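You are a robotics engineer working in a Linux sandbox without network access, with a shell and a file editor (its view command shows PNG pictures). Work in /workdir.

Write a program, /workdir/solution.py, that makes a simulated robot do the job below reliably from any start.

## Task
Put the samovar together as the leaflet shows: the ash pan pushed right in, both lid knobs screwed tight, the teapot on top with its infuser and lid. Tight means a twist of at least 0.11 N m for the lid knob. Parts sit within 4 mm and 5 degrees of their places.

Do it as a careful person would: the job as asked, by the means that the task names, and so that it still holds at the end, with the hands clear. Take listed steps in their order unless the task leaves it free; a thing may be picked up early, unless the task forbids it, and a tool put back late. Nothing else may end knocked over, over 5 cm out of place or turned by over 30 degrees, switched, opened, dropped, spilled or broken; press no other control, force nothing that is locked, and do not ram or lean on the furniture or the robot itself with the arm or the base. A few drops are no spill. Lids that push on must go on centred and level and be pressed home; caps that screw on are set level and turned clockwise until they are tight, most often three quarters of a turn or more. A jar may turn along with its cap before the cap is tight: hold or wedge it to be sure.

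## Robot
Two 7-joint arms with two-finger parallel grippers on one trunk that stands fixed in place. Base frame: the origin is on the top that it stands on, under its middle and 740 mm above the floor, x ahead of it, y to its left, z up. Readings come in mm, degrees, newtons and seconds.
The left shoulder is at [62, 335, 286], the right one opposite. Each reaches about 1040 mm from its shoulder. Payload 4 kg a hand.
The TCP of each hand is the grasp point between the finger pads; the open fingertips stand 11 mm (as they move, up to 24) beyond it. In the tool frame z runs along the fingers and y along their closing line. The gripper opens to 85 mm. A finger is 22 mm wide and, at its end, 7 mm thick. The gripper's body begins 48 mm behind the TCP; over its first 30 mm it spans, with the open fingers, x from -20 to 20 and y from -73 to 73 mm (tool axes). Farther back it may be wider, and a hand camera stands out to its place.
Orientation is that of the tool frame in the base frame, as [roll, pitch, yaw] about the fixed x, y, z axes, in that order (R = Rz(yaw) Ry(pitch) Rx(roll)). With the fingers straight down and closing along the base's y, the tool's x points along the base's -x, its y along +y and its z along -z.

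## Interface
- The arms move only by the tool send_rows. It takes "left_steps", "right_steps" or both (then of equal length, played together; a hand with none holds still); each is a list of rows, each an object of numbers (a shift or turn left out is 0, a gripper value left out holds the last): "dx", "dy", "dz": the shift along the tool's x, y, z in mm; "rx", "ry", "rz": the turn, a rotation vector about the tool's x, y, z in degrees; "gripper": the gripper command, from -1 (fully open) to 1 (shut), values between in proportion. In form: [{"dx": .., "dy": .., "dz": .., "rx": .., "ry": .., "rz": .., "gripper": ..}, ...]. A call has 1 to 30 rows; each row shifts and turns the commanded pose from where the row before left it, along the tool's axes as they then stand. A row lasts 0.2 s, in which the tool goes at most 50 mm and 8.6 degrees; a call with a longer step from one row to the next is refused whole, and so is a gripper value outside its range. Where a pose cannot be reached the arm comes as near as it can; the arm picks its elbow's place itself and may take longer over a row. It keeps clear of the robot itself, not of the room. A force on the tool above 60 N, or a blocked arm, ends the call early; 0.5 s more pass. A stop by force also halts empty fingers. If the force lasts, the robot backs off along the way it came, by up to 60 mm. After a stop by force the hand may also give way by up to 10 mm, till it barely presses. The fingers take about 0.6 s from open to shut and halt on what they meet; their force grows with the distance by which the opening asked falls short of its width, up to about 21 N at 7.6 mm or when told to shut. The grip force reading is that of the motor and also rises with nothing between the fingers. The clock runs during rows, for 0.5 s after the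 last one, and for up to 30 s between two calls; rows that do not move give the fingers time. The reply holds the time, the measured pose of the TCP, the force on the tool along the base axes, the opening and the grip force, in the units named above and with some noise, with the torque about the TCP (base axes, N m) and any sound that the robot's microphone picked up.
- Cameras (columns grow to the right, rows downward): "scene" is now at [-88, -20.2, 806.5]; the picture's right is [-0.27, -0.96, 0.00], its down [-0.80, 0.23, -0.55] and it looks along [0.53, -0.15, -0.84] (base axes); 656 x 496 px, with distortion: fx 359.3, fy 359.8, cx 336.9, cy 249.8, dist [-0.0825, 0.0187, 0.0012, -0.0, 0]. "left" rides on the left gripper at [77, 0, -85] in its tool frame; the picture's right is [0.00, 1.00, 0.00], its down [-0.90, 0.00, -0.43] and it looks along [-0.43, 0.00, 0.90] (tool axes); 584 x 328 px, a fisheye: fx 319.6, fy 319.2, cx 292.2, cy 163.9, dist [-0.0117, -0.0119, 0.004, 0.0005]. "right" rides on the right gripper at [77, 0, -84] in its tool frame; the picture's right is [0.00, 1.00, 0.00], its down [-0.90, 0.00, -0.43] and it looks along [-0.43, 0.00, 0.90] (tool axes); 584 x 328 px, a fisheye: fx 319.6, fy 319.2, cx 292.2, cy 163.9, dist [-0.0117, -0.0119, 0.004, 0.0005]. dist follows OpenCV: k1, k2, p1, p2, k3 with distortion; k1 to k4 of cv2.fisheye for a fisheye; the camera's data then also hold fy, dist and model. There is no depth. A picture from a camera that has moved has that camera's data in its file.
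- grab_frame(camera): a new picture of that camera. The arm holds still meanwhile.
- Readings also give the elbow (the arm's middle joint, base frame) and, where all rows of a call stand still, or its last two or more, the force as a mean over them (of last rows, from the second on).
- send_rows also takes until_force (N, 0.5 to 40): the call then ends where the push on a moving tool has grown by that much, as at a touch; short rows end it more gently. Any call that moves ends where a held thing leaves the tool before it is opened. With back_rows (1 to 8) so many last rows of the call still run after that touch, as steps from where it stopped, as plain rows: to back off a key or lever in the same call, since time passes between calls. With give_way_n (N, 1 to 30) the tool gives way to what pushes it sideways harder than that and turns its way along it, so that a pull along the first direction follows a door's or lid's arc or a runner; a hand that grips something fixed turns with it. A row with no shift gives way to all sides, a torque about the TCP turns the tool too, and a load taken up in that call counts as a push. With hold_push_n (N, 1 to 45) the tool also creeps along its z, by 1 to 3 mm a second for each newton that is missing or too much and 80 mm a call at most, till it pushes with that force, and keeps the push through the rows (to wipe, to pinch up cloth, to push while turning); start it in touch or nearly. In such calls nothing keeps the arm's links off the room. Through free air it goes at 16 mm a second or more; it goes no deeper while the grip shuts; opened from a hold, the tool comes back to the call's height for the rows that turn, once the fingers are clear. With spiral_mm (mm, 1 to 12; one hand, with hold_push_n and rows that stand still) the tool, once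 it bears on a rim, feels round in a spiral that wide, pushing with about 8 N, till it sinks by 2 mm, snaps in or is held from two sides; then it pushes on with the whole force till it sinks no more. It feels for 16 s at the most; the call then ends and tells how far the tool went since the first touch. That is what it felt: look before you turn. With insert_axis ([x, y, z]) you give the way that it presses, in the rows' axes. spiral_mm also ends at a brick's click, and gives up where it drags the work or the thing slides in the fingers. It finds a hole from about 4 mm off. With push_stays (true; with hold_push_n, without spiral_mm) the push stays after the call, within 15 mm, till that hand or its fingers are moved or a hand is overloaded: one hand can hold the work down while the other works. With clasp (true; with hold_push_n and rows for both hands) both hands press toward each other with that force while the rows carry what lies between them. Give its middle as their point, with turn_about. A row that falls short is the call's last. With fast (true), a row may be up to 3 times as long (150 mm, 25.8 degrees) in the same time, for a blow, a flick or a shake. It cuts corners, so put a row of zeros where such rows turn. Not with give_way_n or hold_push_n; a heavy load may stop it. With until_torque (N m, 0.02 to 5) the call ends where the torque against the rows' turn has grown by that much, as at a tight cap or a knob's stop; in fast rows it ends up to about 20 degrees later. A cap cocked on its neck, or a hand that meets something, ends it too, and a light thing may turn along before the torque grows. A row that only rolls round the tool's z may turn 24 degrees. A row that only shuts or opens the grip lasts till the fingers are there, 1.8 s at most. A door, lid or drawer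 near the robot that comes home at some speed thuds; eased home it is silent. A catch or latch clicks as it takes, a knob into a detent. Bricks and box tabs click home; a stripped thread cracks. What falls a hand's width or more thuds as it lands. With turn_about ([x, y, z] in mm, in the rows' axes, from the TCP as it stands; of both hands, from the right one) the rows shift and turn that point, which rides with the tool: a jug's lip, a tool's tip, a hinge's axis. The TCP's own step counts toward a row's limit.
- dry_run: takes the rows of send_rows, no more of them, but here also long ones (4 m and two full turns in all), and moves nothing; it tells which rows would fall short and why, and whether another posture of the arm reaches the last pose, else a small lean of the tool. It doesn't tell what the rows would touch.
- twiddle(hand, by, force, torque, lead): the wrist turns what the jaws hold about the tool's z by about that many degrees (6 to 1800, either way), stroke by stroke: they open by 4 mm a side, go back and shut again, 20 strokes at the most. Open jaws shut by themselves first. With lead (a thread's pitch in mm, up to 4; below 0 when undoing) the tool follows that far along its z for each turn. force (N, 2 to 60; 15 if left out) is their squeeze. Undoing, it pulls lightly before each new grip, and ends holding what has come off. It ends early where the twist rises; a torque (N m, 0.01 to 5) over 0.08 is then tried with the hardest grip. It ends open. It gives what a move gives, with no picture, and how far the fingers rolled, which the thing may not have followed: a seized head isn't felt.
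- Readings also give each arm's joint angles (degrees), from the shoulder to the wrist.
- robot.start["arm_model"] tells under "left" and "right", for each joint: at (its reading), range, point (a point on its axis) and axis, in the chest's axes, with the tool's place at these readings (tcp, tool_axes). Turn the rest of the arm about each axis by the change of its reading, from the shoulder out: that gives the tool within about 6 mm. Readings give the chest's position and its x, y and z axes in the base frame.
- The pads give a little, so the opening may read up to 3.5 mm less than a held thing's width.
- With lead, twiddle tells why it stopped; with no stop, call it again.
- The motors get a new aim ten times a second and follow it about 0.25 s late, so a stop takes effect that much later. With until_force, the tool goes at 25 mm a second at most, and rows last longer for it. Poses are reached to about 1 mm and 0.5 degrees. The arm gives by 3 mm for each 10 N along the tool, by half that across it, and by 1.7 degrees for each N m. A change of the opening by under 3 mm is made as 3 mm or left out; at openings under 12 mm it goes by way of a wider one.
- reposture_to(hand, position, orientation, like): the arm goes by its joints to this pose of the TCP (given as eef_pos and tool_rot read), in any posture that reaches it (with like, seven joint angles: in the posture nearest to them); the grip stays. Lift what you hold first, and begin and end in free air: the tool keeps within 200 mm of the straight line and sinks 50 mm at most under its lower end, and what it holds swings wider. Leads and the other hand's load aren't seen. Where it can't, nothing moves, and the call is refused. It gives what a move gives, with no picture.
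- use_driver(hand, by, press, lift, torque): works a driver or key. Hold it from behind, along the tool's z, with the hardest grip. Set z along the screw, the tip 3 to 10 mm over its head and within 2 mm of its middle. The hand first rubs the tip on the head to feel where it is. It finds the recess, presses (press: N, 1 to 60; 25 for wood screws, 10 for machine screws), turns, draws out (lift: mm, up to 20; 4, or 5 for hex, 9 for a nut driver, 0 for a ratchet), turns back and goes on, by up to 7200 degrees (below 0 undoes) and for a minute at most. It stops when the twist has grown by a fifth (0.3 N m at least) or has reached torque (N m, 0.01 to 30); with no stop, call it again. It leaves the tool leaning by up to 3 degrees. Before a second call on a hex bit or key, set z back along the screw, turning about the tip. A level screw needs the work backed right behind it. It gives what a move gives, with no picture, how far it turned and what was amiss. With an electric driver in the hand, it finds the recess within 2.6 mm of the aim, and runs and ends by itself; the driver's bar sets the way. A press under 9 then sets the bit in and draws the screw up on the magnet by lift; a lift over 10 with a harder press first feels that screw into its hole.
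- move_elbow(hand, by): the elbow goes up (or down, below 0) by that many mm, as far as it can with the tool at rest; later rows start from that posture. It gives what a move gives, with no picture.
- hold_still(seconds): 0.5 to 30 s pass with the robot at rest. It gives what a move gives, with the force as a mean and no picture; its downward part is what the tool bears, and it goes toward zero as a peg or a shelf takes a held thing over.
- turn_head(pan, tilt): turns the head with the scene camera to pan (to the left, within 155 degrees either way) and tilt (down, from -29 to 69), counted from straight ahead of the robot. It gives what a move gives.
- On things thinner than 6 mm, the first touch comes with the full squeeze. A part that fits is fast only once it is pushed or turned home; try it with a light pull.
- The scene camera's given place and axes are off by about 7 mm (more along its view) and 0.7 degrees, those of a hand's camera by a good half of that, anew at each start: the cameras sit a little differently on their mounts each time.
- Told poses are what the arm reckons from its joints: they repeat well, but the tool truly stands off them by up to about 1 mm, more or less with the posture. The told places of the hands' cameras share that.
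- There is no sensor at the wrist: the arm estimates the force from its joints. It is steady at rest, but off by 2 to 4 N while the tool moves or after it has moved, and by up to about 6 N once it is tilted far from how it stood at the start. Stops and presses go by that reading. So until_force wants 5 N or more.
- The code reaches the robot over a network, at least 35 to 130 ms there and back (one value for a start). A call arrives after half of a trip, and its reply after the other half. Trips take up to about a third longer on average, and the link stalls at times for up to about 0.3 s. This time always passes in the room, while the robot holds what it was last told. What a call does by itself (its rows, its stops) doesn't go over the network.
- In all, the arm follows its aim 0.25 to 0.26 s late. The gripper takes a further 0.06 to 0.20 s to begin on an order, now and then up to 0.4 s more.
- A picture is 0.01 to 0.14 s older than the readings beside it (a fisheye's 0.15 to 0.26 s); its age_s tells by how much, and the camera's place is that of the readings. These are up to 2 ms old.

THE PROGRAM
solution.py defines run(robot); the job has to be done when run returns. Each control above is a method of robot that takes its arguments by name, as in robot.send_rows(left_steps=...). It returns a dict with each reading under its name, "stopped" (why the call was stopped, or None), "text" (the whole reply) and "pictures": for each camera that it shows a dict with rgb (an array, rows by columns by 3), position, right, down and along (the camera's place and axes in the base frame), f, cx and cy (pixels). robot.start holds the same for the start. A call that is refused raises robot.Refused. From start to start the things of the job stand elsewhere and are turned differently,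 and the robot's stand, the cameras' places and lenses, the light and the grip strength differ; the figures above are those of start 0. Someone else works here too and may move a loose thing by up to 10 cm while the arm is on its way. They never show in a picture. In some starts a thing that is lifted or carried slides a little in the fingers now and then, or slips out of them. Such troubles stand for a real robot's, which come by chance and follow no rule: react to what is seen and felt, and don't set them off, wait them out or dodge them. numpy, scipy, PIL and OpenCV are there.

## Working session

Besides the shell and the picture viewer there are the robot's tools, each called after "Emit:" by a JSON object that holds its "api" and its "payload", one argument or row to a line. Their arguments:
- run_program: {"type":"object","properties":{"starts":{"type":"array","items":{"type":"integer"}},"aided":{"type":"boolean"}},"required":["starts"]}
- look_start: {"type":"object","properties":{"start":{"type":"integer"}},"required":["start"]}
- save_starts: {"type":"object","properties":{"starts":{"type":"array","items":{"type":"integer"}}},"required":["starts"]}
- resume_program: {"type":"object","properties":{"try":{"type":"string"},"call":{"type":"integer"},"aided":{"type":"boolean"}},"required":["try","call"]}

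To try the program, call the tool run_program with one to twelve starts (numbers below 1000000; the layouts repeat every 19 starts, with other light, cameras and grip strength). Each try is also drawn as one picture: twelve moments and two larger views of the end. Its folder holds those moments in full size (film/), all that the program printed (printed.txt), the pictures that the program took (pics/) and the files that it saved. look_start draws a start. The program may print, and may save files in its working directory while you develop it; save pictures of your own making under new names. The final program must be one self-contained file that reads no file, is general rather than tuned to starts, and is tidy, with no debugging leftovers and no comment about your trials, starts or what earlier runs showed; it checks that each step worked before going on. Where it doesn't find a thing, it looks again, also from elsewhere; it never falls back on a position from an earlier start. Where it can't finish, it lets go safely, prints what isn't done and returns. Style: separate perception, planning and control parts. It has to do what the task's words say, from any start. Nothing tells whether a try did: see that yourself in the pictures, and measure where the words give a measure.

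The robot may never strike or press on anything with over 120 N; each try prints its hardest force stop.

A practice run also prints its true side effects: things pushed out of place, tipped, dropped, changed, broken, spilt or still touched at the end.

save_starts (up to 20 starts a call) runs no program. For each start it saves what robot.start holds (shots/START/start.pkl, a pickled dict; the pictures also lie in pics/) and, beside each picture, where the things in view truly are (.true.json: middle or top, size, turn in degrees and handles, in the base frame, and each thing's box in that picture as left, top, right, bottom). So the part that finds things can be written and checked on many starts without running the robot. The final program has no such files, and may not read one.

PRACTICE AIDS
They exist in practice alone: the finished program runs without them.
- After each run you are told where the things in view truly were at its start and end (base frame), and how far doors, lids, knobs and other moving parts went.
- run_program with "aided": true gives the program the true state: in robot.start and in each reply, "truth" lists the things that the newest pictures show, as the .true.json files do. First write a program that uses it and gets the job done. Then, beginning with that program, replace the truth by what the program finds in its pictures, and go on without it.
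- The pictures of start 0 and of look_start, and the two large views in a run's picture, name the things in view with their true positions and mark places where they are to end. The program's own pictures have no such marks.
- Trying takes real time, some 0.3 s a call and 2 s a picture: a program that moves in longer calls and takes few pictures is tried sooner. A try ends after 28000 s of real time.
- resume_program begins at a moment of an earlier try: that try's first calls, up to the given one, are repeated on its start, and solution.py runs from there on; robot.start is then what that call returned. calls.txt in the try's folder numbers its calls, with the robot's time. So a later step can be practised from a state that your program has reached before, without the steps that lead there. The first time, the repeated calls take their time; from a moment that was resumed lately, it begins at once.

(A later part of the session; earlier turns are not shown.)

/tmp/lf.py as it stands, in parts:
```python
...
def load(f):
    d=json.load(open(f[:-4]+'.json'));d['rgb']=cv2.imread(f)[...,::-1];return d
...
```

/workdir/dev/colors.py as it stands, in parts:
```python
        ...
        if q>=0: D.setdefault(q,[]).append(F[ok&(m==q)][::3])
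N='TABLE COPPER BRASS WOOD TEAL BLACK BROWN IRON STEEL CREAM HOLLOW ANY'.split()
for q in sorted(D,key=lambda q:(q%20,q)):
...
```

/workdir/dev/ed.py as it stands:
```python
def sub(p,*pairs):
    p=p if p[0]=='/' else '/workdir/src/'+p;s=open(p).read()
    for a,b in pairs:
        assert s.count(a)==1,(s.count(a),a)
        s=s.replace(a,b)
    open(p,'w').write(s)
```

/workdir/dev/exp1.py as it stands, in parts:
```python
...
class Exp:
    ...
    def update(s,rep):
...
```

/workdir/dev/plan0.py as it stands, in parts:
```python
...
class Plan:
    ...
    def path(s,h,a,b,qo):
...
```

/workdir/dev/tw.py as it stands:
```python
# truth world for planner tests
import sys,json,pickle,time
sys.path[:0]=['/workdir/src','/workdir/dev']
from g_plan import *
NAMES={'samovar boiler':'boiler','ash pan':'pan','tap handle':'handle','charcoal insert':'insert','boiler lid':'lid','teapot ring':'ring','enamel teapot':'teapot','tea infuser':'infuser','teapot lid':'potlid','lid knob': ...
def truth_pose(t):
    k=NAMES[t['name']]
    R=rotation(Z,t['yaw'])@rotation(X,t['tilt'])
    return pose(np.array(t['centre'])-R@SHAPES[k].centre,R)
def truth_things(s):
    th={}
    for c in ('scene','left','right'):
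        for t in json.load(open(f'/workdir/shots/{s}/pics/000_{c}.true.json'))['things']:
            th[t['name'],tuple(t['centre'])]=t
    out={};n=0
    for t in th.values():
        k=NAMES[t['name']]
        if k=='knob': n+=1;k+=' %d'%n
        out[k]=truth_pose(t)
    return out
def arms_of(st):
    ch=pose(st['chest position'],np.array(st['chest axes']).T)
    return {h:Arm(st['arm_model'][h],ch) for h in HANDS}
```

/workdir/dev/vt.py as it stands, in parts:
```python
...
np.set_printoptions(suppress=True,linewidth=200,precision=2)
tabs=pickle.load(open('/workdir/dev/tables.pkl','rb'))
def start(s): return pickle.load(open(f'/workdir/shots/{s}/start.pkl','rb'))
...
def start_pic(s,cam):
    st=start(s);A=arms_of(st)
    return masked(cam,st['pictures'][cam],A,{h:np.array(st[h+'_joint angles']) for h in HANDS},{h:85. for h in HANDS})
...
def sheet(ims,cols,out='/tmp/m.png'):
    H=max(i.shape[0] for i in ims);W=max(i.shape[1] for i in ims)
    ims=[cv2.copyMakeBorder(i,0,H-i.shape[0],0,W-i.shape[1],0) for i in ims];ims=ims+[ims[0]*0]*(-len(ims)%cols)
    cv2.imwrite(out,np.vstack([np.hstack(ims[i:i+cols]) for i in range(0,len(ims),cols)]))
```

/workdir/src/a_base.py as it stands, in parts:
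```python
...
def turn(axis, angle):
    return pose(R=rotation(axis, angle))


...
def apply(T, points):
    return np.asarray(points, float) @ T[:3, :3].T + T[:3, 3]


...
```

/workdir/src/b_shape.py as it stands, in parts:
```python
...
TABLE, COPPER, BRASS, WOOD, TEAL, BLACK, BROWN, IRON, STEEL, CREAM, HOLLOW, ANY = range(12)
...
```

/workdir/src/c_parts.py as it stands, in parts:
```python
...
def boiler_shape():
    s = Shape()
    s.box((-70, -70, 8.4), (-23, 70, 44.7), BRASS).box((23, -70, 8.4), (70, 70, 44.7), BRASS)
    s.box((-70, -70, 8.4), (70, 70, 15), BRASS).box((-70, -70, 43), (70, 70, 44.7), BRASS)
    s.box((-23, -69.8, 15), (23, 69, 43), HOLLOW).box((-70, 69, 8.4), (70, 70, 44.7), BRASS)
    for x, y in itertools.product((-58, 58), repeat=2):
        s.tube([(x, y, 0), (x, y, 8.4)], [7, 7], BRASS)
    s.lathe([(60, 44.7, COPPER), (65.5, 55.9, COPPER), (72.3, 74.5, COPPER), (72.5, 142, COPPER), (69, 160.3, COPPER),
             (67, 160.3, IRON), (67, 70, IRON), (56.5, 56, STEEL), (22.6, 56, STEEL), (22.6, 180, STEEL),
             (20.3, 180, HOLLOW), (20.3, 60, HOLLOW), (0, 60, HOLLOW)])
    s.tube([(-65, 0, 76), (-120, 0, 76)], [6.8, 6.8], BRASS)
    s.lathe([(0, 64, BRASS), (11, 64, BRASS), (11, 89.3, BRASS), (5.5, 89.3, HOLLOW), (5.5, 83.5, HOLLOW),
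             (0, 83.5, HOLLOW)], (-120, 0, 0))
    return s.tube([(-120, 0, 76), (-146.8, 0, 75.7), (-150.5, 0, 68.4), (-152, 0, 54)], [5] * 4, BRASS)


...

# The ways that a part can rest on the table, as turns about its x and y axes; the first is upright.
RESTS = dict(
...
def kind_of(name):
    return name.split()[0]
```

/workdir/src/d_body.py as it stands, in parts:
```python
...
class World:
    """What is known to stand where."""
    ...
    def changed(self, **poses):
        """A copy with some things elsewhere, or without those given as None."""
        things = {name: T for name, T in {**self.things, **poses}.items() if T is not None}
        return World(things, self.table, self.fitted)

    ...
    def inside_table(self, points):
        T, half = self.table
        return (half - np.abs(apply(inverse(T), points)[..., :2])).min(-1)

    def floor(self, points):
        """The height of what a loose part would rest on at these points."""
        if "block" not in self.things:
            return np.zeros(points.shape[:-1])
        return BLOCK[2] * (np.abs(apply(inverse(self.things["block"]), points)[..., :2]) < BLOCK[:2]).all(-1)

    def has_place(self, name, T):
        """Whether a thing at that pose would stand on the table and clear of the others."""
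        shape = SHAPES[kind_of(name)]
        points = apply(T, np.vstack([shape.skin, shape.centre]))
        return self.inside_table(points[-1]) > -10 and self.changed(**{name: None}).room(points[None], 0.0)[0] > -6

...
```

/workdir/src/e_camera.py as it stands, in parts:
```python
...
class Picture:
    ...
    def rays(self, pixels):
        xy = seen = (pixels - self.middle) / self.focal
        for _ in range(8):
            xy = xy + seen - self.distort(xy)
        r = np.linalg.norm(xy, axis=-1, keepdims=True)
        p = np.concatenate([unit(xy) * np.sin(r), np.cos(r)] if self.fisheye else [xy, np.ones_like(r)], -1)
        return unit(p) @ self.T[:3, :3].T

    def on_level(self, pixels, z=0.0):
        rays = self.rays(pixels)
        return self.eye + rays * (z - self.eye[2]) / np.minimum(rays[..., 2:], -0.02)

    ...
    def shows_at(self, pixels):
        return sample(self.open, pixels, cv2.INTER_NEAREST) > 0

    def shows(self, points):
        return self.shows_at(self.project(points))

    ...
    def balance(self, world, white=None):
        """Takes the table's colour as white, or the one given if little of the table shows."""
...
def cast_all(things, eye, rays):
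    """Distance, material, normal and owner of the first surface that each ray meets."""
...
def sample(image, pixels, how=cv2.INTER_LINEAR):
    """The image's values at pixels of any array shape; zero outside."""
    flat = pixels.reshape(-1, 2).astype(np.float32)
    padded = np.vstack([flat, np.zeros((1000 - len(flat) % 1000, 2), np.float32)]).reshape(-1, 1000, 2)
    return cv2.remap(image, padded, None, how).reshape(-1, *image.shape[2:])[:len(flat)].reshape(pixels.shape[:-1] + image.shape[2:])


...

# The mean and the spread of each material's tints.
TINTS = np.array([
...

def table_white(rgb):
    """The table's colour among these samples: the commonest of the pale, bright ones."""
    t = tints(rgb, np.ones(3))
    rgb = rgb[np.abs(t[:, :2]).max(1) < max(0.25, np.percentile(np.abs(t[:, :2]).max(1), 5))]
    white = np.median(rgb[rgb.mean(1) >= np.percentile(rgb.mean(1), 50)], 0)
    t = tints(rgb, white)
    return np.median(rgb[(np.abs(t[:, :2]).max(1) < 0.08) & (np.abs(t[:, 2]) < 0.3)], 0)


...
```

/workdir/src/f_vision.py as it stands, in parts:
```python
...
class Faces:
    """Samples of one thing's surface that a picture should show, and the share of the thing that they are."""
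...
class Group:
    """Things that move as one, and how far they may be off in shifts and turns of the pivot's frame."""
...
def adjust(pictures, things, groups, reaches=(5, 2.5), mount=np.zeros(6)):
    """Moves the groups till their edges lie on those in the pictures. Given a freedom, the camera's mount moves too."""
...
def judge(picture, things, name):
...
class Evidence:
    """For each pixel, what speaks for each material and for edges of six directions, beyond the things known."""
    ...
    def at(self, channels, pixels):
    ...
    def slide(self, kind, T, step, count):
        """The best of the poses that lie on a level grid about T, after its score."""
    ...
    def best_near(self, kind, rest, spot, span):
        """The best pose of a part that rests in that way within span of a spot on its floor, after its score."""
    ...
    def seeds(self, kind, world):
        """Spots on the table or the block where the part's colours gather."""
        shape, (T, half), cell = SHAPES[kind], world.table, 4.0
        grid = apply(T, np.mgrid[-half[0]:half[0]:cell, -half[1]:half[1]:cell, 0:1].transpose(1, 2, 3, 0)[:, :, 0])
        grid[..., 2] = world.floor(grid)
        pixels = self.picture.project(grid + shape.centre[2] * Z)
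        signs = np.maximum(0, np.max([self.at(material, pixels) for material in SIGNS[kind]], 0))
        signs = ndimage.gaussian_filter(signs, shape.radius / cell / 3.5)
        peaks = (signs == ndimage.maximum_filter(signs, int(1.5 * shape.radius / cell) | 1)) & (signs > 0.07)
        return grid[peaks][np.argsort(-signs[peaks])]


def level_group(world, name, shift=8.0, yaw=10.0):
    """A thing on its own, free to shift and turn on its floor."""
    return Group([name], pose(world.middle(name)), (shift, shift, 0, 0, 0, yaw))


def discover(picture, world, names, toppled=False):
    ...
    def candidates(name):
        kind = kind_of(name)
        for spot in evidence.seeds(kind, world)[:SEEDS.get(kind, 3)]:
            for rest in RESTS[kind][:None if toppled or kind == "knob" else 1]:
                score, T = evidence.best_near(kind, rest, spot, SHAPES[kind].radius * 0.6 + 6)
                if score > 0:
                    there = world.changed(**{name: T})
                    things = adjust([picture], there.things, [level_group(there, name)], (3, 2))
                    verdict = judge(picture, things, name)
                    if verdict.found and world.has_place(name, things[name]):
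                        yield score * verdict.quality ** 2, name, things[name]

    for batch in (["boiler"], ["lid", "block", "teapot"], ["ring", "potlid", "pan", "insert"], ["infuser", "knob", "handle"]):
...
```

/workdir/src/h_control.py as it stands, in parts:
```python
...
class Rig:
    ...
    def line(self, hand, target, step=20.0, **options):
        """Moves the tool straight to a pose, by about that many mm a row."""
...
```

View /tmp/m_scene.png

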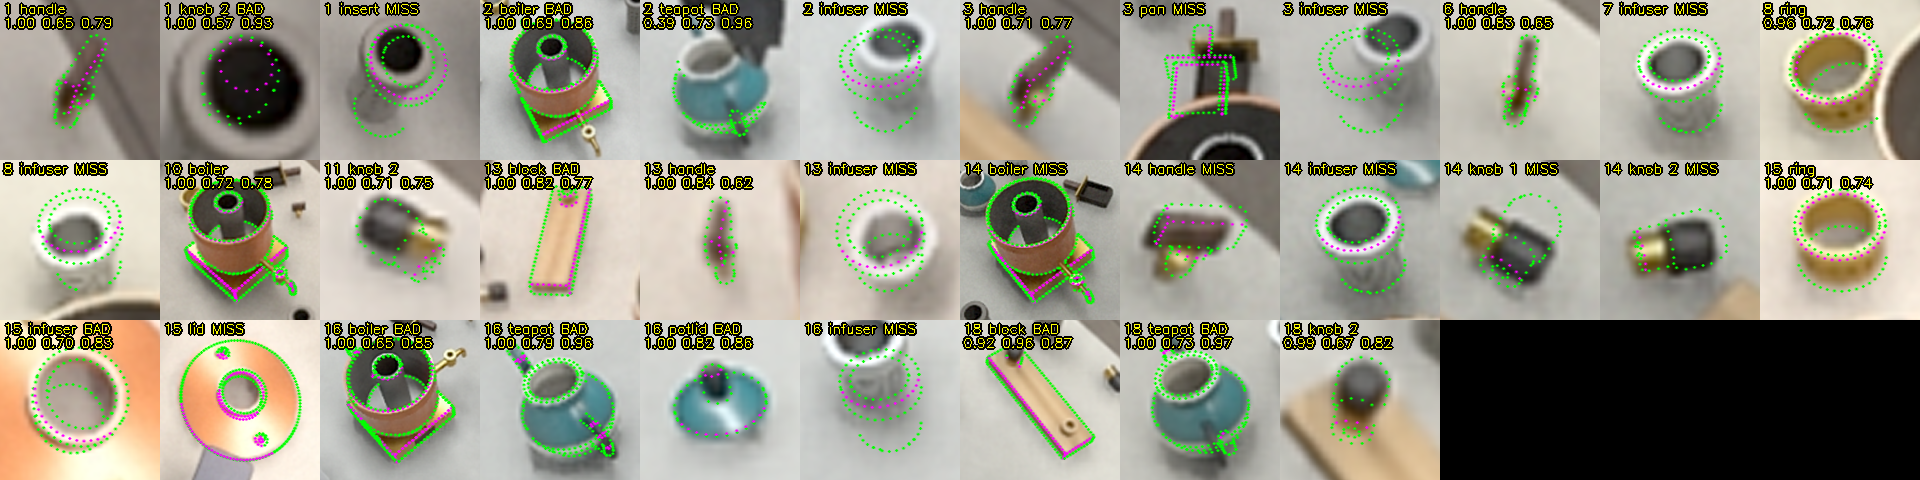

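View /tmp/m_left.png

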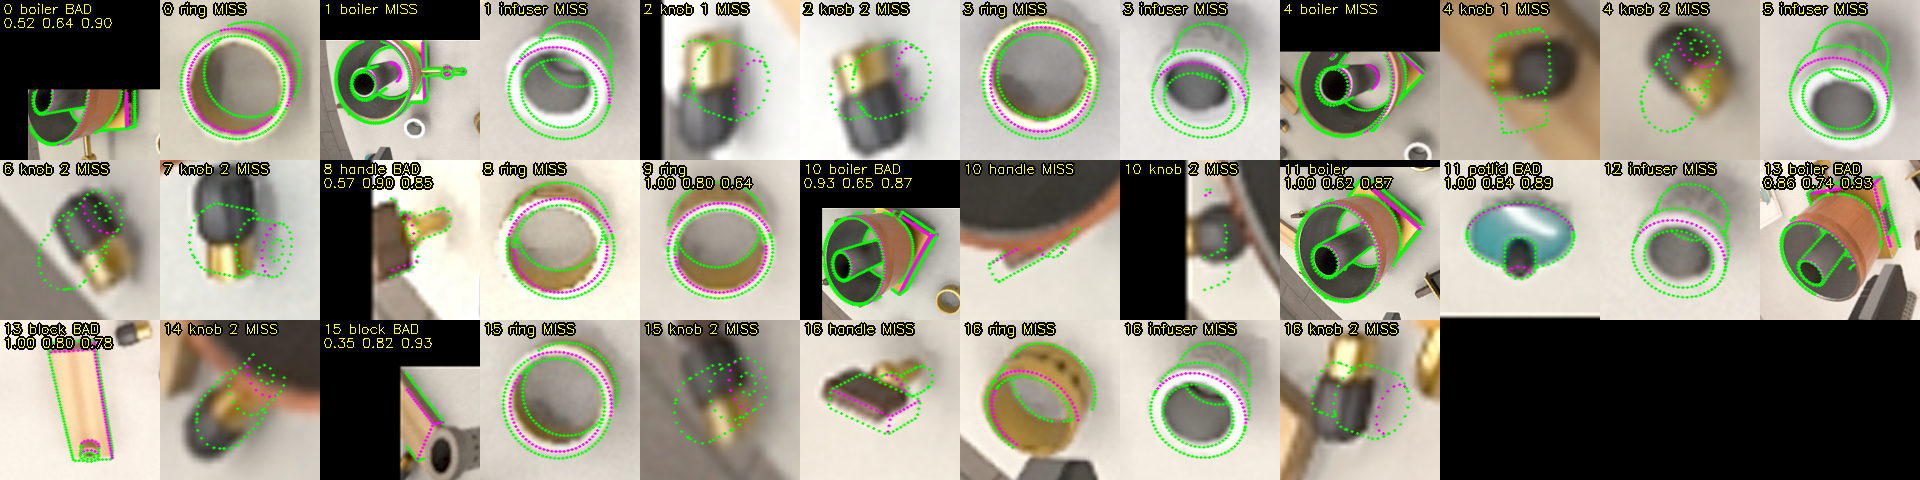

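```bash
cd /workdir && cat > dev/colstat.py <<'E'
from vt import *
D={}
def collect(p,w,key):
    for n in w.things:
        if n in('mast','head','leaflet','wall'): continue
        v=judge(p,w.things,n)
        if v.share<.5 or v.edges<.55: continue
        f=Faces(p,w.things,n);ok=np.ones(len(f.pixels),bool)
        for d in ((1.3,0),(-1.3,0),(0,1.3),(0,-1.3)):
            _,m,_,o=cast_all(w.things,p.eye,p.rays(f.pixels+d));ok&=(m==f.material)&(o==n)
        t=np.c_[sample(p.tints,f.pixels),sample(p.rgb,f.pixels).max(1),f.points[:,2]-w.things[n][2,3]]
        for m in np.unique(f.material[ok]): D.setdefault((m,kind_of(n)),[]).append((key,t[ok&(f.material==m)]))
    g=np.mgrid[0:p.open.shape[1]:9,0:p.open.shape[0]:9].reshape(2,-1).T.astype(float)
    ok=(w.inside_table(p.on_level(g))>40)&p.shows_at(g)&(cast_all(w.things,p.eye,p.rays(g))[1]==TABLE)
    D.setdefault((0,'table'),[]).append((key,np.c_[sample(p.tints,g),sample(p.rgb,g).max(1),0*g[:,0]][ok]))
for s in range(19):
    for cam in ('scene','left','right'):
        p=start_pic(s,cam);w=World();w.table=tabs[s];th=truth_things(s);w.things.update({n:T for n,T in th.items() if 'knob' not in n})
        p.balance(w);names=[n for n in w.things if n not in('mast','head','leaflet')]
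        adjust([p],w.things,[Group(names,np.eye(4),np.zeros(6))],(12,6,3),np.array([5,5,7,.7,.7,.7]))
        for n in names: w.things=adjust([p],w.things,[level_group(w,n,2,3)],(3,2))
        E=Evidence(p,w)
        for n in th:
            if 'knob' in n and p.shows(apply(th[n],SHAPES['knob'].centre)):
                c=apply(th[n],SHAPES['knob'].centre);c[2]=w.floor(c)
                w.things[n]=max((E.best_near('knob',r,c,6) for r in RESTS['knob'][:2]),key=lambda x:x[0])[1];w.things=adjust([p],w.things,[level_group(w,n)],(3,2))
        collect(p,w,(s,cam));print(s,cam,p.white,end=';')
pickle.dump(D,open('/tmp/col.pkl','wb'))
E
cat > /tmp/plot.py <<'E'
import sys;sys.path[:0]=['/workdir/src','/workdir/dev']
from vt import *
D=pickle.load(open('/tmp/col.pkl','rb'));N='TABLE COPPER BRASS WOOD TEAL BLACK BROWN IRON STEEL CREAM HOLLOW ANY'.split();ims=[]
for (m,k),L in sorted(D.items()):
    F=np.vstack([t[np.random.choice(len(t),min(len(t),150),replace=False)] for _,t in L if len(t)])
    if len(F)<60: continue
    im=np.zeros((200,400,3),np.uint8)
    cv2.line(im,(100,0),(100,200),(60,60,60));cv2.line(im,(0,160),(200,160),(60,60,60));cv2.line(im,(340,0),(340,200),(60,60,60));cv2.line(im,(200,160),(400,160),(60,60,60));cv2.line(im,(0,0),(0,200),(200,200,200))
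    for a,b,l,v,z in F:
        c=(0,0,255) if v>.93 else (0,255,255) if v>.75 else (0,255,0) if v>.4 else (255,150,0)
        cv2.circle(im,(int(100+a*100),int(160-b*100)),0,c);cv2.circle(im,(int(340+l*45),int(160-np.hypot(a,b)*100)),0,c)
    cv2.putText(im,N[m]+' '+k,(3,12),0,.45,(255,255,255));ims.append(im)
    print('%-7s %-8s %5d'%(N[m],k,len(F)),*[np.percentile(F[:,i],[3,15,50,85,97]) for i in range(3)])
sheet(ims,5)
E
python3 dev/colstat.py; echo; python3 /tmp/plot.py
```

```text
0 scene [0.64 0.59 0.51];0 left [0.8  0.75 0.67];0 right [0.8  0.76 0.66];1 scene [0.59 0.56 0.53];1 left [0.79 0.76 0.71];1 right [0.72 0.68 0.64];2 scene [0.68 0.69 0.68];2 left [0.88 0.88 0.86];2 right [0.96 0.95 0.93];3 scene [0.59 0.58 0.56];3 left [0.83 0.81 0.8 ];3 right [0.75 0.71 0.67];4 scene [0.65 0.62 0.57];4 left [0.71 0.66 0.59];4 right [0.69 0.65 0.59];5 scene [0.74 0.7  0.63];5 left [0.8  0.75 0.71];5 right [0.88 0.82 0.78];6 scene [0.71 0.69 0.64];6 left [0.79 0.76 0.71];6 right [0.8  0.78 0.71];7 scene [0.63 0.62 0.57];7 left [0.73 0.75 0.73];7 right [0.78 0.76 0.72];8 scene [0.82 0.79 0.7 ];8 left [1.   0.99 0.92];8 right [0.87 0.84 0.78];9 scene [0.74 0.69 0.62];9 left [0.87 0.83 0.78];9 right [0.99 0.95 0.87];10 scene [0.67 0.63 0.58];10 left [0.77 0.76 0.71];10 right [0.79 0.75 0.7 ];11 scene [0.72 0.68 0.64];11 left [0.85 0.82 0.75];11 right [0.73 0.73 0.69];12 scene [0.75 0.7  0.65];12 left [0.81 0.76 0.71];12 right [0.87 0.86 0.83];13 scene [0.79 0.74 0.67];13 left [0.94 0.88 0.82];13 right [0.95 0.82 0.71];14 scene [0.58 0.58 0.55];14 left [0.79 0.76 0.71];14 right [0.76 0.73 0.69];15 scene [0.87 0.8  0.73];15 left [0.82 0.79 0.73];15 right [0.87 0.84 0.77];16 scene [0.67 0.68 0.67];16 left [0.89 0.85 0.79];16 right [0.75 0.71 0.67];17 scene [0.7  0.68 0.63];17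 left [0.84 0.82 0.78];17 right [0.7  0.69 0.66];18 scene [0.66 0.65 0.62];18 left [0.82 0.77 0.72];18 right [0.69 0.65 0.6 ];
TABLE   table     8550 [-0.01 -0.01  0.    0.01  0.02] [-0.01 -0.01  0.    0.01  0.03] [-0.42 -0.13  0.02  0.09  0.16]
COPPER  boiler    5132 [0.21 0.36 0.51 0.57 0.61] [0.13 0.24 0.38 0.5  0.57] [-1.04 -0.91 -0.79 -0.58 -0.19]
COPPER  lid       2850 [0.03 0.25 0.48 0.58 0.63] [0.11 0.26 0.43 0.48 0.54] [-0.77 -0.55 -0.19  0.1   0.21]
BRASS   boiler    3455 [0.01 0.16 0.25 0.44 0.69] [0.19 0.41 0.73 1.03 1.34] [-1.7  -1.29 -0.81 -0.26  0.12]
BRASS   handle     333 [0.07 0.13 0.18 0.24 0.27] [0.21 0.31 0.48 0.64 0.75] [-1.11 -0.86 -0.69 -0.34 -0.11]
BRASS   knob      2593 [0.01 0.08 0.18 0.26 0.32] [0.17 0.3  0.52 0.81 0.99] [-1.01 -0.82 -0.5  -0.08  0.07]
BRASS   lid        127 [0.05 0.11 0.24 0.32 0.43] [0.22 0.38 0.64 0.76 0.94] [-0.78 -0.38 -0.2   0.    0.09]
BRASS   pan        918 [0.09 0.16 0.24 0.27 0.29] [0.28 0.45 0.69 0.89 1.02] [-1.38 -1.08 -0.86 -0.59 -0.33]
BRASS   ring      6369 [0.02 0.14 0.24 0.27 0.3 ] [0.1  0.38 0.67 0.9  1.02] [-1.09 -0.98 -0.78 -0.42  0.01]
WOOD    block     5400 [0.13 0.16 0.19 0.22 0.24] [0.2  0.23 0.27 0.32 0.37] [-0.88 -0.39 -0.12 -0.01  0.07]
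TEAL    potlid    4269 [-0.88 -0.72 -0.45 -0.17 -0.11] [-0.1  -0.09 -0.08 -0.06 -0.04] [-0.68 -0.6  -0.44 -0.01  0.16]
TEAL    teapot    6828 [-0.8  -0.69 -0.5  -0.28 -0.13] [-0.1  -0.09 -0.07 -0.03  0.01] [-0.97 -0.85 -0.72 -0.58 -0.36]
BLACK   knob      6911 [0.   0.01 0.04 0.09 0.17] [-0.05 -0.04 -0.    0.08  0.25] [-1.63 -1.43 -1.12 -0.87 -0.71]
BLACK   pan       7415 [0.04 0.06 0.09 0.17 0.27] [0.03 0.05 0.09 0.18 0.4 ] [-2.65 -2.11 -1.45 -1.25 -1.09]
BLACK   potlid     970 [-0.55 -0.37 -0.14 -0.02  0.01] [-0.09 -0.07 -0.04 -0.02  0.03] [-1.86 -1.69 -1.39 -1.01 -0.75]
BLACK   teapot     527 [-0.38 -0.04  0.01  0.04  0.07] [-0.07 -0.04 -0.    0.03  0.07] [-1.6  -1.42 -1.13 -0.9  -0.72]
BROWN   handle    2595 [0.1  0.15 0.21 0.26 0.3 ] [0.05 0.07 0.13 0.23 0.39] [-1.5  -1.38 -1.   -0.69 -0.54]
BROWN   pan       2051 [0.11 0.15 0.2  0.25 0.29] [0.03 0.06 0.1  0.17 0.32] [-1.61 -1.37 -0.89 -0.68 -0.58]
IRON    boiler    5432 [-0.01  0.01  0.04  0.11  0.23] [0.01 0.03 0.05 0.09 0.18] [-1.93 -1.68 -1.44 -1.26 -1.08]
IRON    infuser   4683 [-0.03 -0.02 -0.01  0.01  0.04] [-0.04 -0.02 -0.01  0.01  0.04] [-1.36 -1.14 -0.91 -0.69 -0.52]
IRON    insert    5458 [0.01 0.02 0.04 0.07 0.12] [0.01 0.03 0.06 0.09 0.13] [-1.16 -1.   -0.84 -0.43 -0.19]
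STEEL   boiler    3420 [-0.02 -0.01  0.02  0.07  0.13] [-0.02 -0.    0.03  0.07  0.11] [-1.63 -1.45 -1.1  -0.25  0.06]
STEEL   infuser   6099 [-0.04 -0.02 -0.    0.01  0.02] [-0.07 -0.04  0.01  0.03  0.04] [-0.76 -0.63 -0.37  0.1   0.28]
CREAM   teapot      98 [-0.09 -0.07 -0.04 -0.01  0.  ] [-0.06 -0.05 -0.03  0.01  0.04] [-0.73  0.01  0.13  0.2   0.24]
HOLLOW  boiler    1016 [-0.01  0.04  0.15  0.26  0.4 ] [-0.03  0.01  0.1   0.19  0.76] [-3.35 -3.1  -2.57 -1.8  -0.91]
HOLLOW  insert    2754 [0.02 0.06 0.11 0.18 0.3 ] [-0.02  0.06  0.11  0.17  0.25] [-3.13 -2.84 -2.35 -1.94 -1.56]
ANY     teapot    2953 [-0.01  0.02  0.04  0.07  0.1 ] [-0.02  0.04  0.08  0.12  0.18] [-1.73 -1.27 -0.76 -0.35  0.07]
```

View /tmp/m.png

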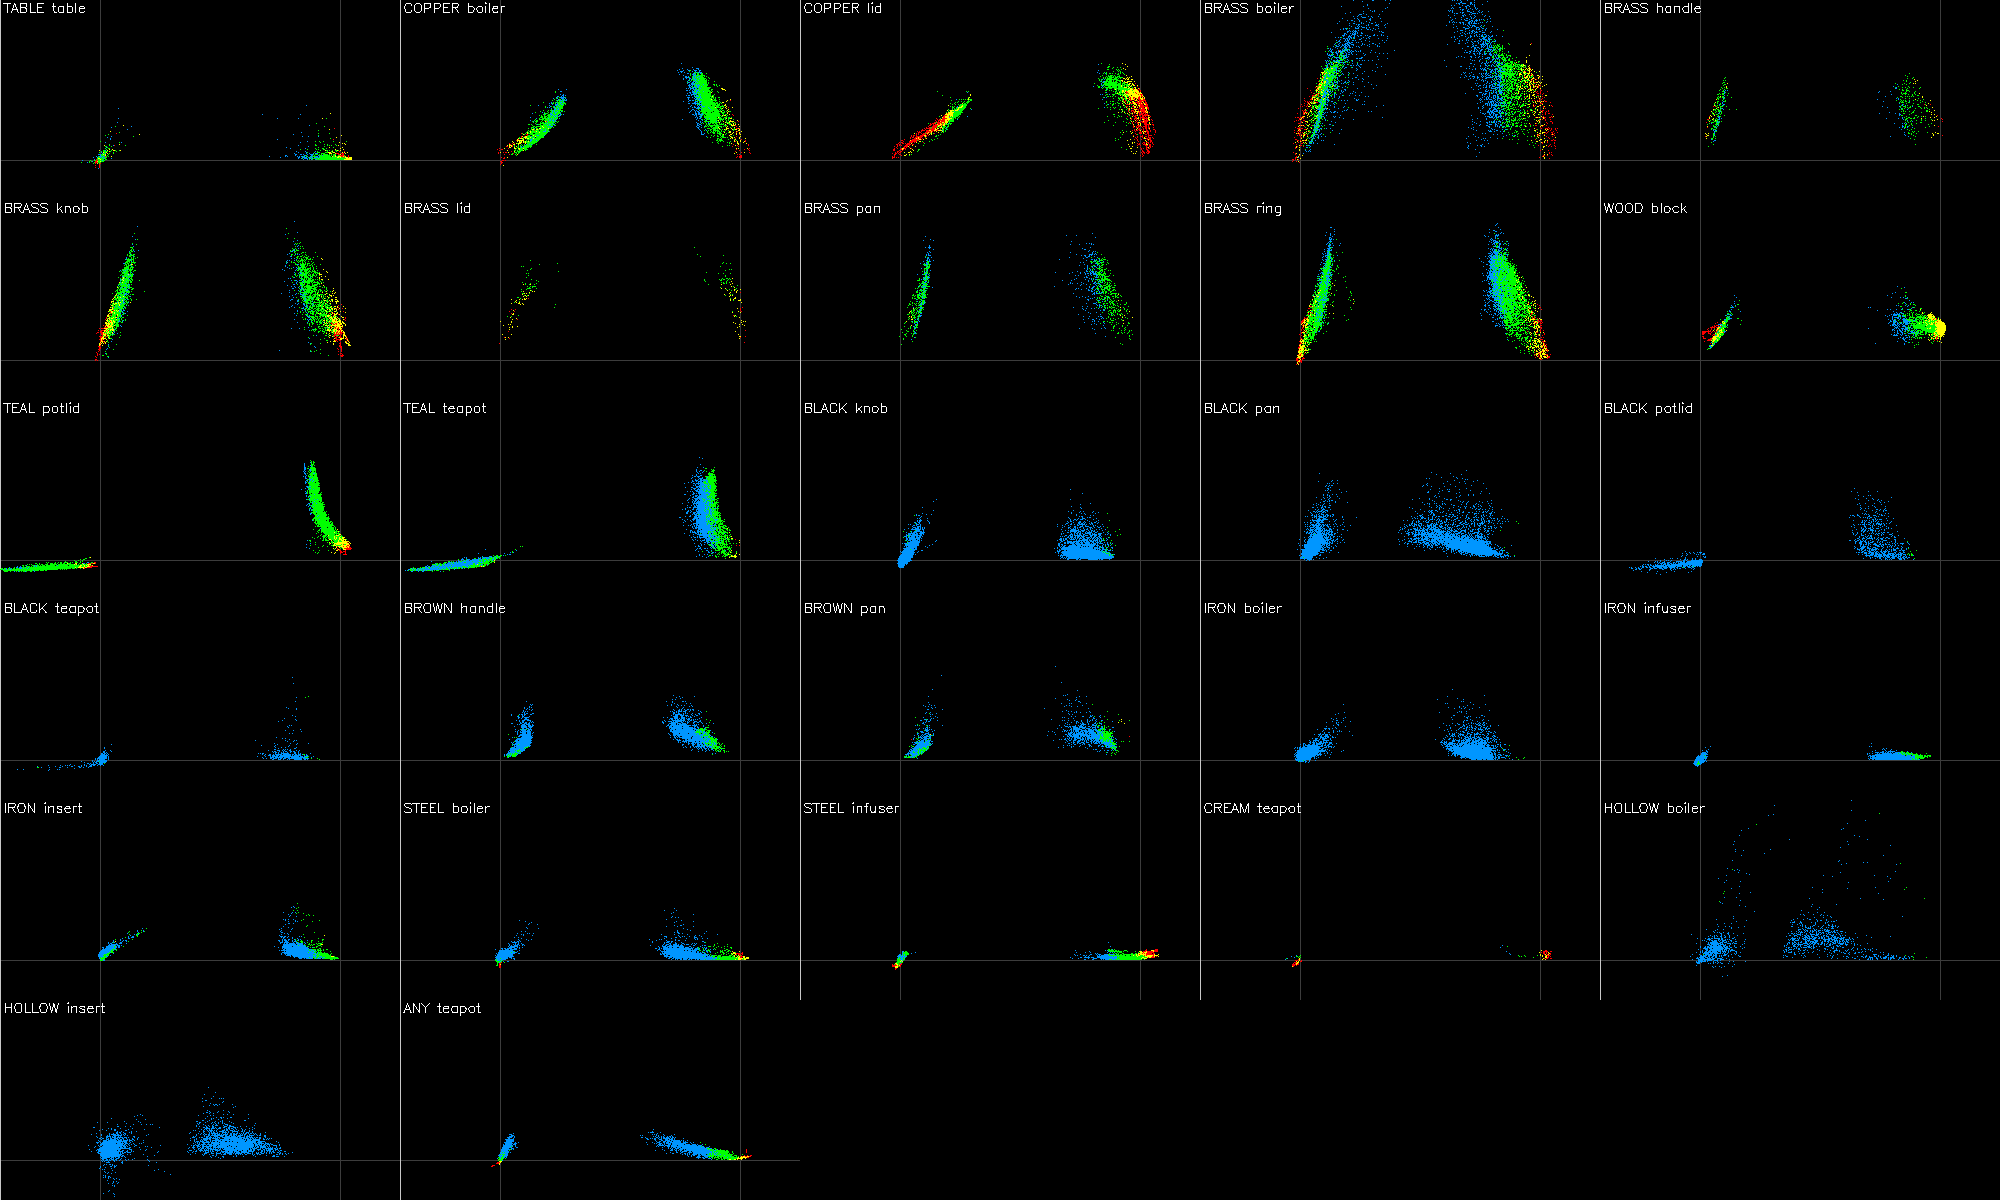

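```bash
cd /workdir && PYTHONPATH=dev python3 - <<'E'
from ed import sub
s=open('src/e_camera.py').read()
i=s.index('# The mean and the spread');j=s.index('def table_white')
s=s[:i]+'''# Each material's tints lie along a line: its end in the shade, its end in the light, and the spread about it.
TINTS = np.array([
    [(0.01, 0.02, -0.45), (0.00, 0.00, 0.10), (0.025, 0.03, 0.22)],
    [(0.64, 0.56, -0.90), (0.17, 0.18, 0.00), (0.07, 0.08, 0.40)],
    [(0.32, 1.15, -1.50), (0.08, 0.27, 0.00), (0.07, 0.15, 0.42)],
    [(0.25, 0.37, -0.95), (0.17, 0.24, 0.00), (0.04, 0.05, 0.22)],
    [(-0.9, -0.1, -0.90), (-0.2, -0.04, -0.3), (0.10, 0.07, 0.32)],
    [(0.12, 0.12, -2.60), (0.03, 0.01, -1.10), (0.08, 0.08, 0.25)],
    [(0.30, 0.18, -2.00), (0.18, 0.09, -0.75), (0.06, 0.08, 0.25)],
    [(0.06, 0.07, -1.75), (0.01, 0.02, -0.70), (0.045, 0.05, 0.22)],
    [(0.02, 0.02, -0.75), (0.00, 0.00, 0.25), (0.045, 0.05, 0.30)],
    [(0.03, 0.04, -0.60), (0.00, 0.00, 0.20), (0.06, 0.06, 0.28)],
    [(0.17, 0.12, -3.20), (0.08, 0.08, -1.80), (0.14, 0.15, 0.32)],
    [(0.00, 0.00, -2.00), (0.00, 0.00, 0.00), (9.00, 9.00, 9.00)],
], np.float32)

# How plainly an edge between two materials shows.
CONTRAST = np.clip(0.3 + cdist(*[TINTS[:, :2].mean(1) * (1.5, 1.5, 0.7)] * 2), 0, 1)


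def misfit(tint, material):
    shade, light, spread = np.moveaxis(TINTS[material], -2, 0)
    off, line = (tint - shade) / spread, (light - shade) / spread
    along, length = np.einsum("...i,...i", off, line), np.sum(line ** 2, -1)
    nearest = np.clip(along / length, 0, 1)
    return np.einsum("...i,...i", off, off) - nearest * (2 * along - nearest * length)


def suits(tint, material):
    """From 0 to 1, how well tints suit a material."""
    return 1 / (1 + (misfit(tint, material) / 10) ** 2)


def likelihood(tint, material):
    shade, light, spread = TINTS[material]
    volume = 2 * np.pi * np.prod(spread) * (2.5 + np.linalg.norm((light - shade) / spread))
    return np.maximum(-misfit(tint, material) / 2 - np.log(volume), -5)


'''+s[j:]
open('src/e_camera.py','w').write(s)
sub('c_parts.py',('(56.5, 56, STEEL), (22.6, 56, STEEL)','(56.5, 56, STEEL), (22.6, 56, IRON)'),
('# The ways that a part can rest','''# The turns by which a thing is easily mistaken.
FLIPS = dict(boiler=(0, 90, 180, 270), teapot=(0, 180), block=(0, 180))

# The ways that a part can rest'''))
sub('f_vision.py',('''        signs = ndimage.gaussian_filter(signs, shape.radius / cell / 3.5)
''','''        busy = np.maximum(0, np.max([self.at(ANY + direction, pixels) for direction in range(6)], 0))
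        signs, busy = (ndimage.gaussian_filter(each, shape.radius / cell / 3.5) for each in (signs, busy))
        signs *= np.minimum(1, 12 * busy)
'''),('(signs > 0.07)','(signs > 0.05)'),
('''                if score > 0:
                    there = world.changed(**{name: T})
                    things = adjust([picture], there.things, [level_group(there, name)], (3, 2))
                    verdict = judge(picture, things, name)
                    if verdict.found and world.has_place(name, things[name]):
                        yield score * verdict.quality ** 2, name, things[name]
''','''                for flip in FLIPS.get(kind, [0]) if score > 0 else []:
                    there = world.changed(**{name: T @ turn(Z, flip)})
                    things = adjust([picture], there.things, [level_group(there, name)], (4, 2))
                    verdict = judge(picture, things, name)
                    if verdict.found and world.has_place(name, things[name]):
                        yield evidence.slide(kind, things[name], 0.0, 0)[0] * verdict.quality ** 2, name, things[name]
'''))
E
export OMP_NUM_THREADS=1 OPENBLAS_NUM_THREADS=1; python3 /tmp/t3.py scene $(seq 0 18) > /tmp/o1 & python3 /tmp/t3.py left $(seq 0 18) > /tmp/o2; wait; cat /tmp/o1 /tmp/o2; python3 -c "
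import cv2,numpy as np;cv2.imwrite('/tmp/m.png',np.vstack([cv2.imread('/tmp/m_%s.png'%c) for c in ('scene','left')]))"
```

```text
0 5.6s 12 
1 6.2s 10  miss insert 1.0
2 5.6s 12  BAD teapot 20 -170 q0.65
3 7.1s 11  miss pan 0.8
4 5.5s 12 
5 5.4s 12 
6 5.7s 12 
7 5.8s 12 
8 6.8s 11 
9 5.8s 12 
10 5.4s 12 
11 6.3s 12 
12 5.7s 12 
13 7.0s 8  BAD block 999 0 q0.72 miss handle 1.0 miss infuser 1.0 miss knob 2 1.0
14 6.1s 12 
15 5.3s 11  BAD lid 4 16 q0.70 miss infuser 1.0
16 5.8s 12  BAD teapot 44 -0 q0.75 BAD potlid 49 0 q0.70 BAD infuser 41 0 q0.87
17 5.7s 12 
18 5.4s 12  BAD teapot 13 180 q0.74
0 5.4s 5 
1 7.6s 4 
2 6.1s 9  BAD boiler 60 -91 q0.64
3 6.6s 10  miss ring 1.0
4 6.4s 9  BAD boiler 63 -87 q0.57 miss knob 2 1.0
5 5.0s 6 
6 5.2s 9  miss knob 2 1.0
7 5.7s 6  miss knob 2 1.0
8 7.0s 9  BAD boiler 55 -90 q0.69 miss knob 2 1.0 miss block 0.7
9 5.9s 10 
10 7.7s 6  BAD boiler 65 -92 q0.60 miss handle 0.5 miss knob 2 0.5
11 8.2s 6  BAD potlid 16 0 q0.75
12 7.3s 8  miss infuser 1.0
13 6.1s 9  BAD block 999 0 q0.73
14 6.1s 7  miss knob 2 1.0
15 5.3s 9  BAD block 52 0 q0.72 miss knob 2 1.0
16 7.4s 7  miss handle 1.0 miss infuser 1.0 miss knob 2 1.0
17 5.2s 5 
18 6.0s 6 
```

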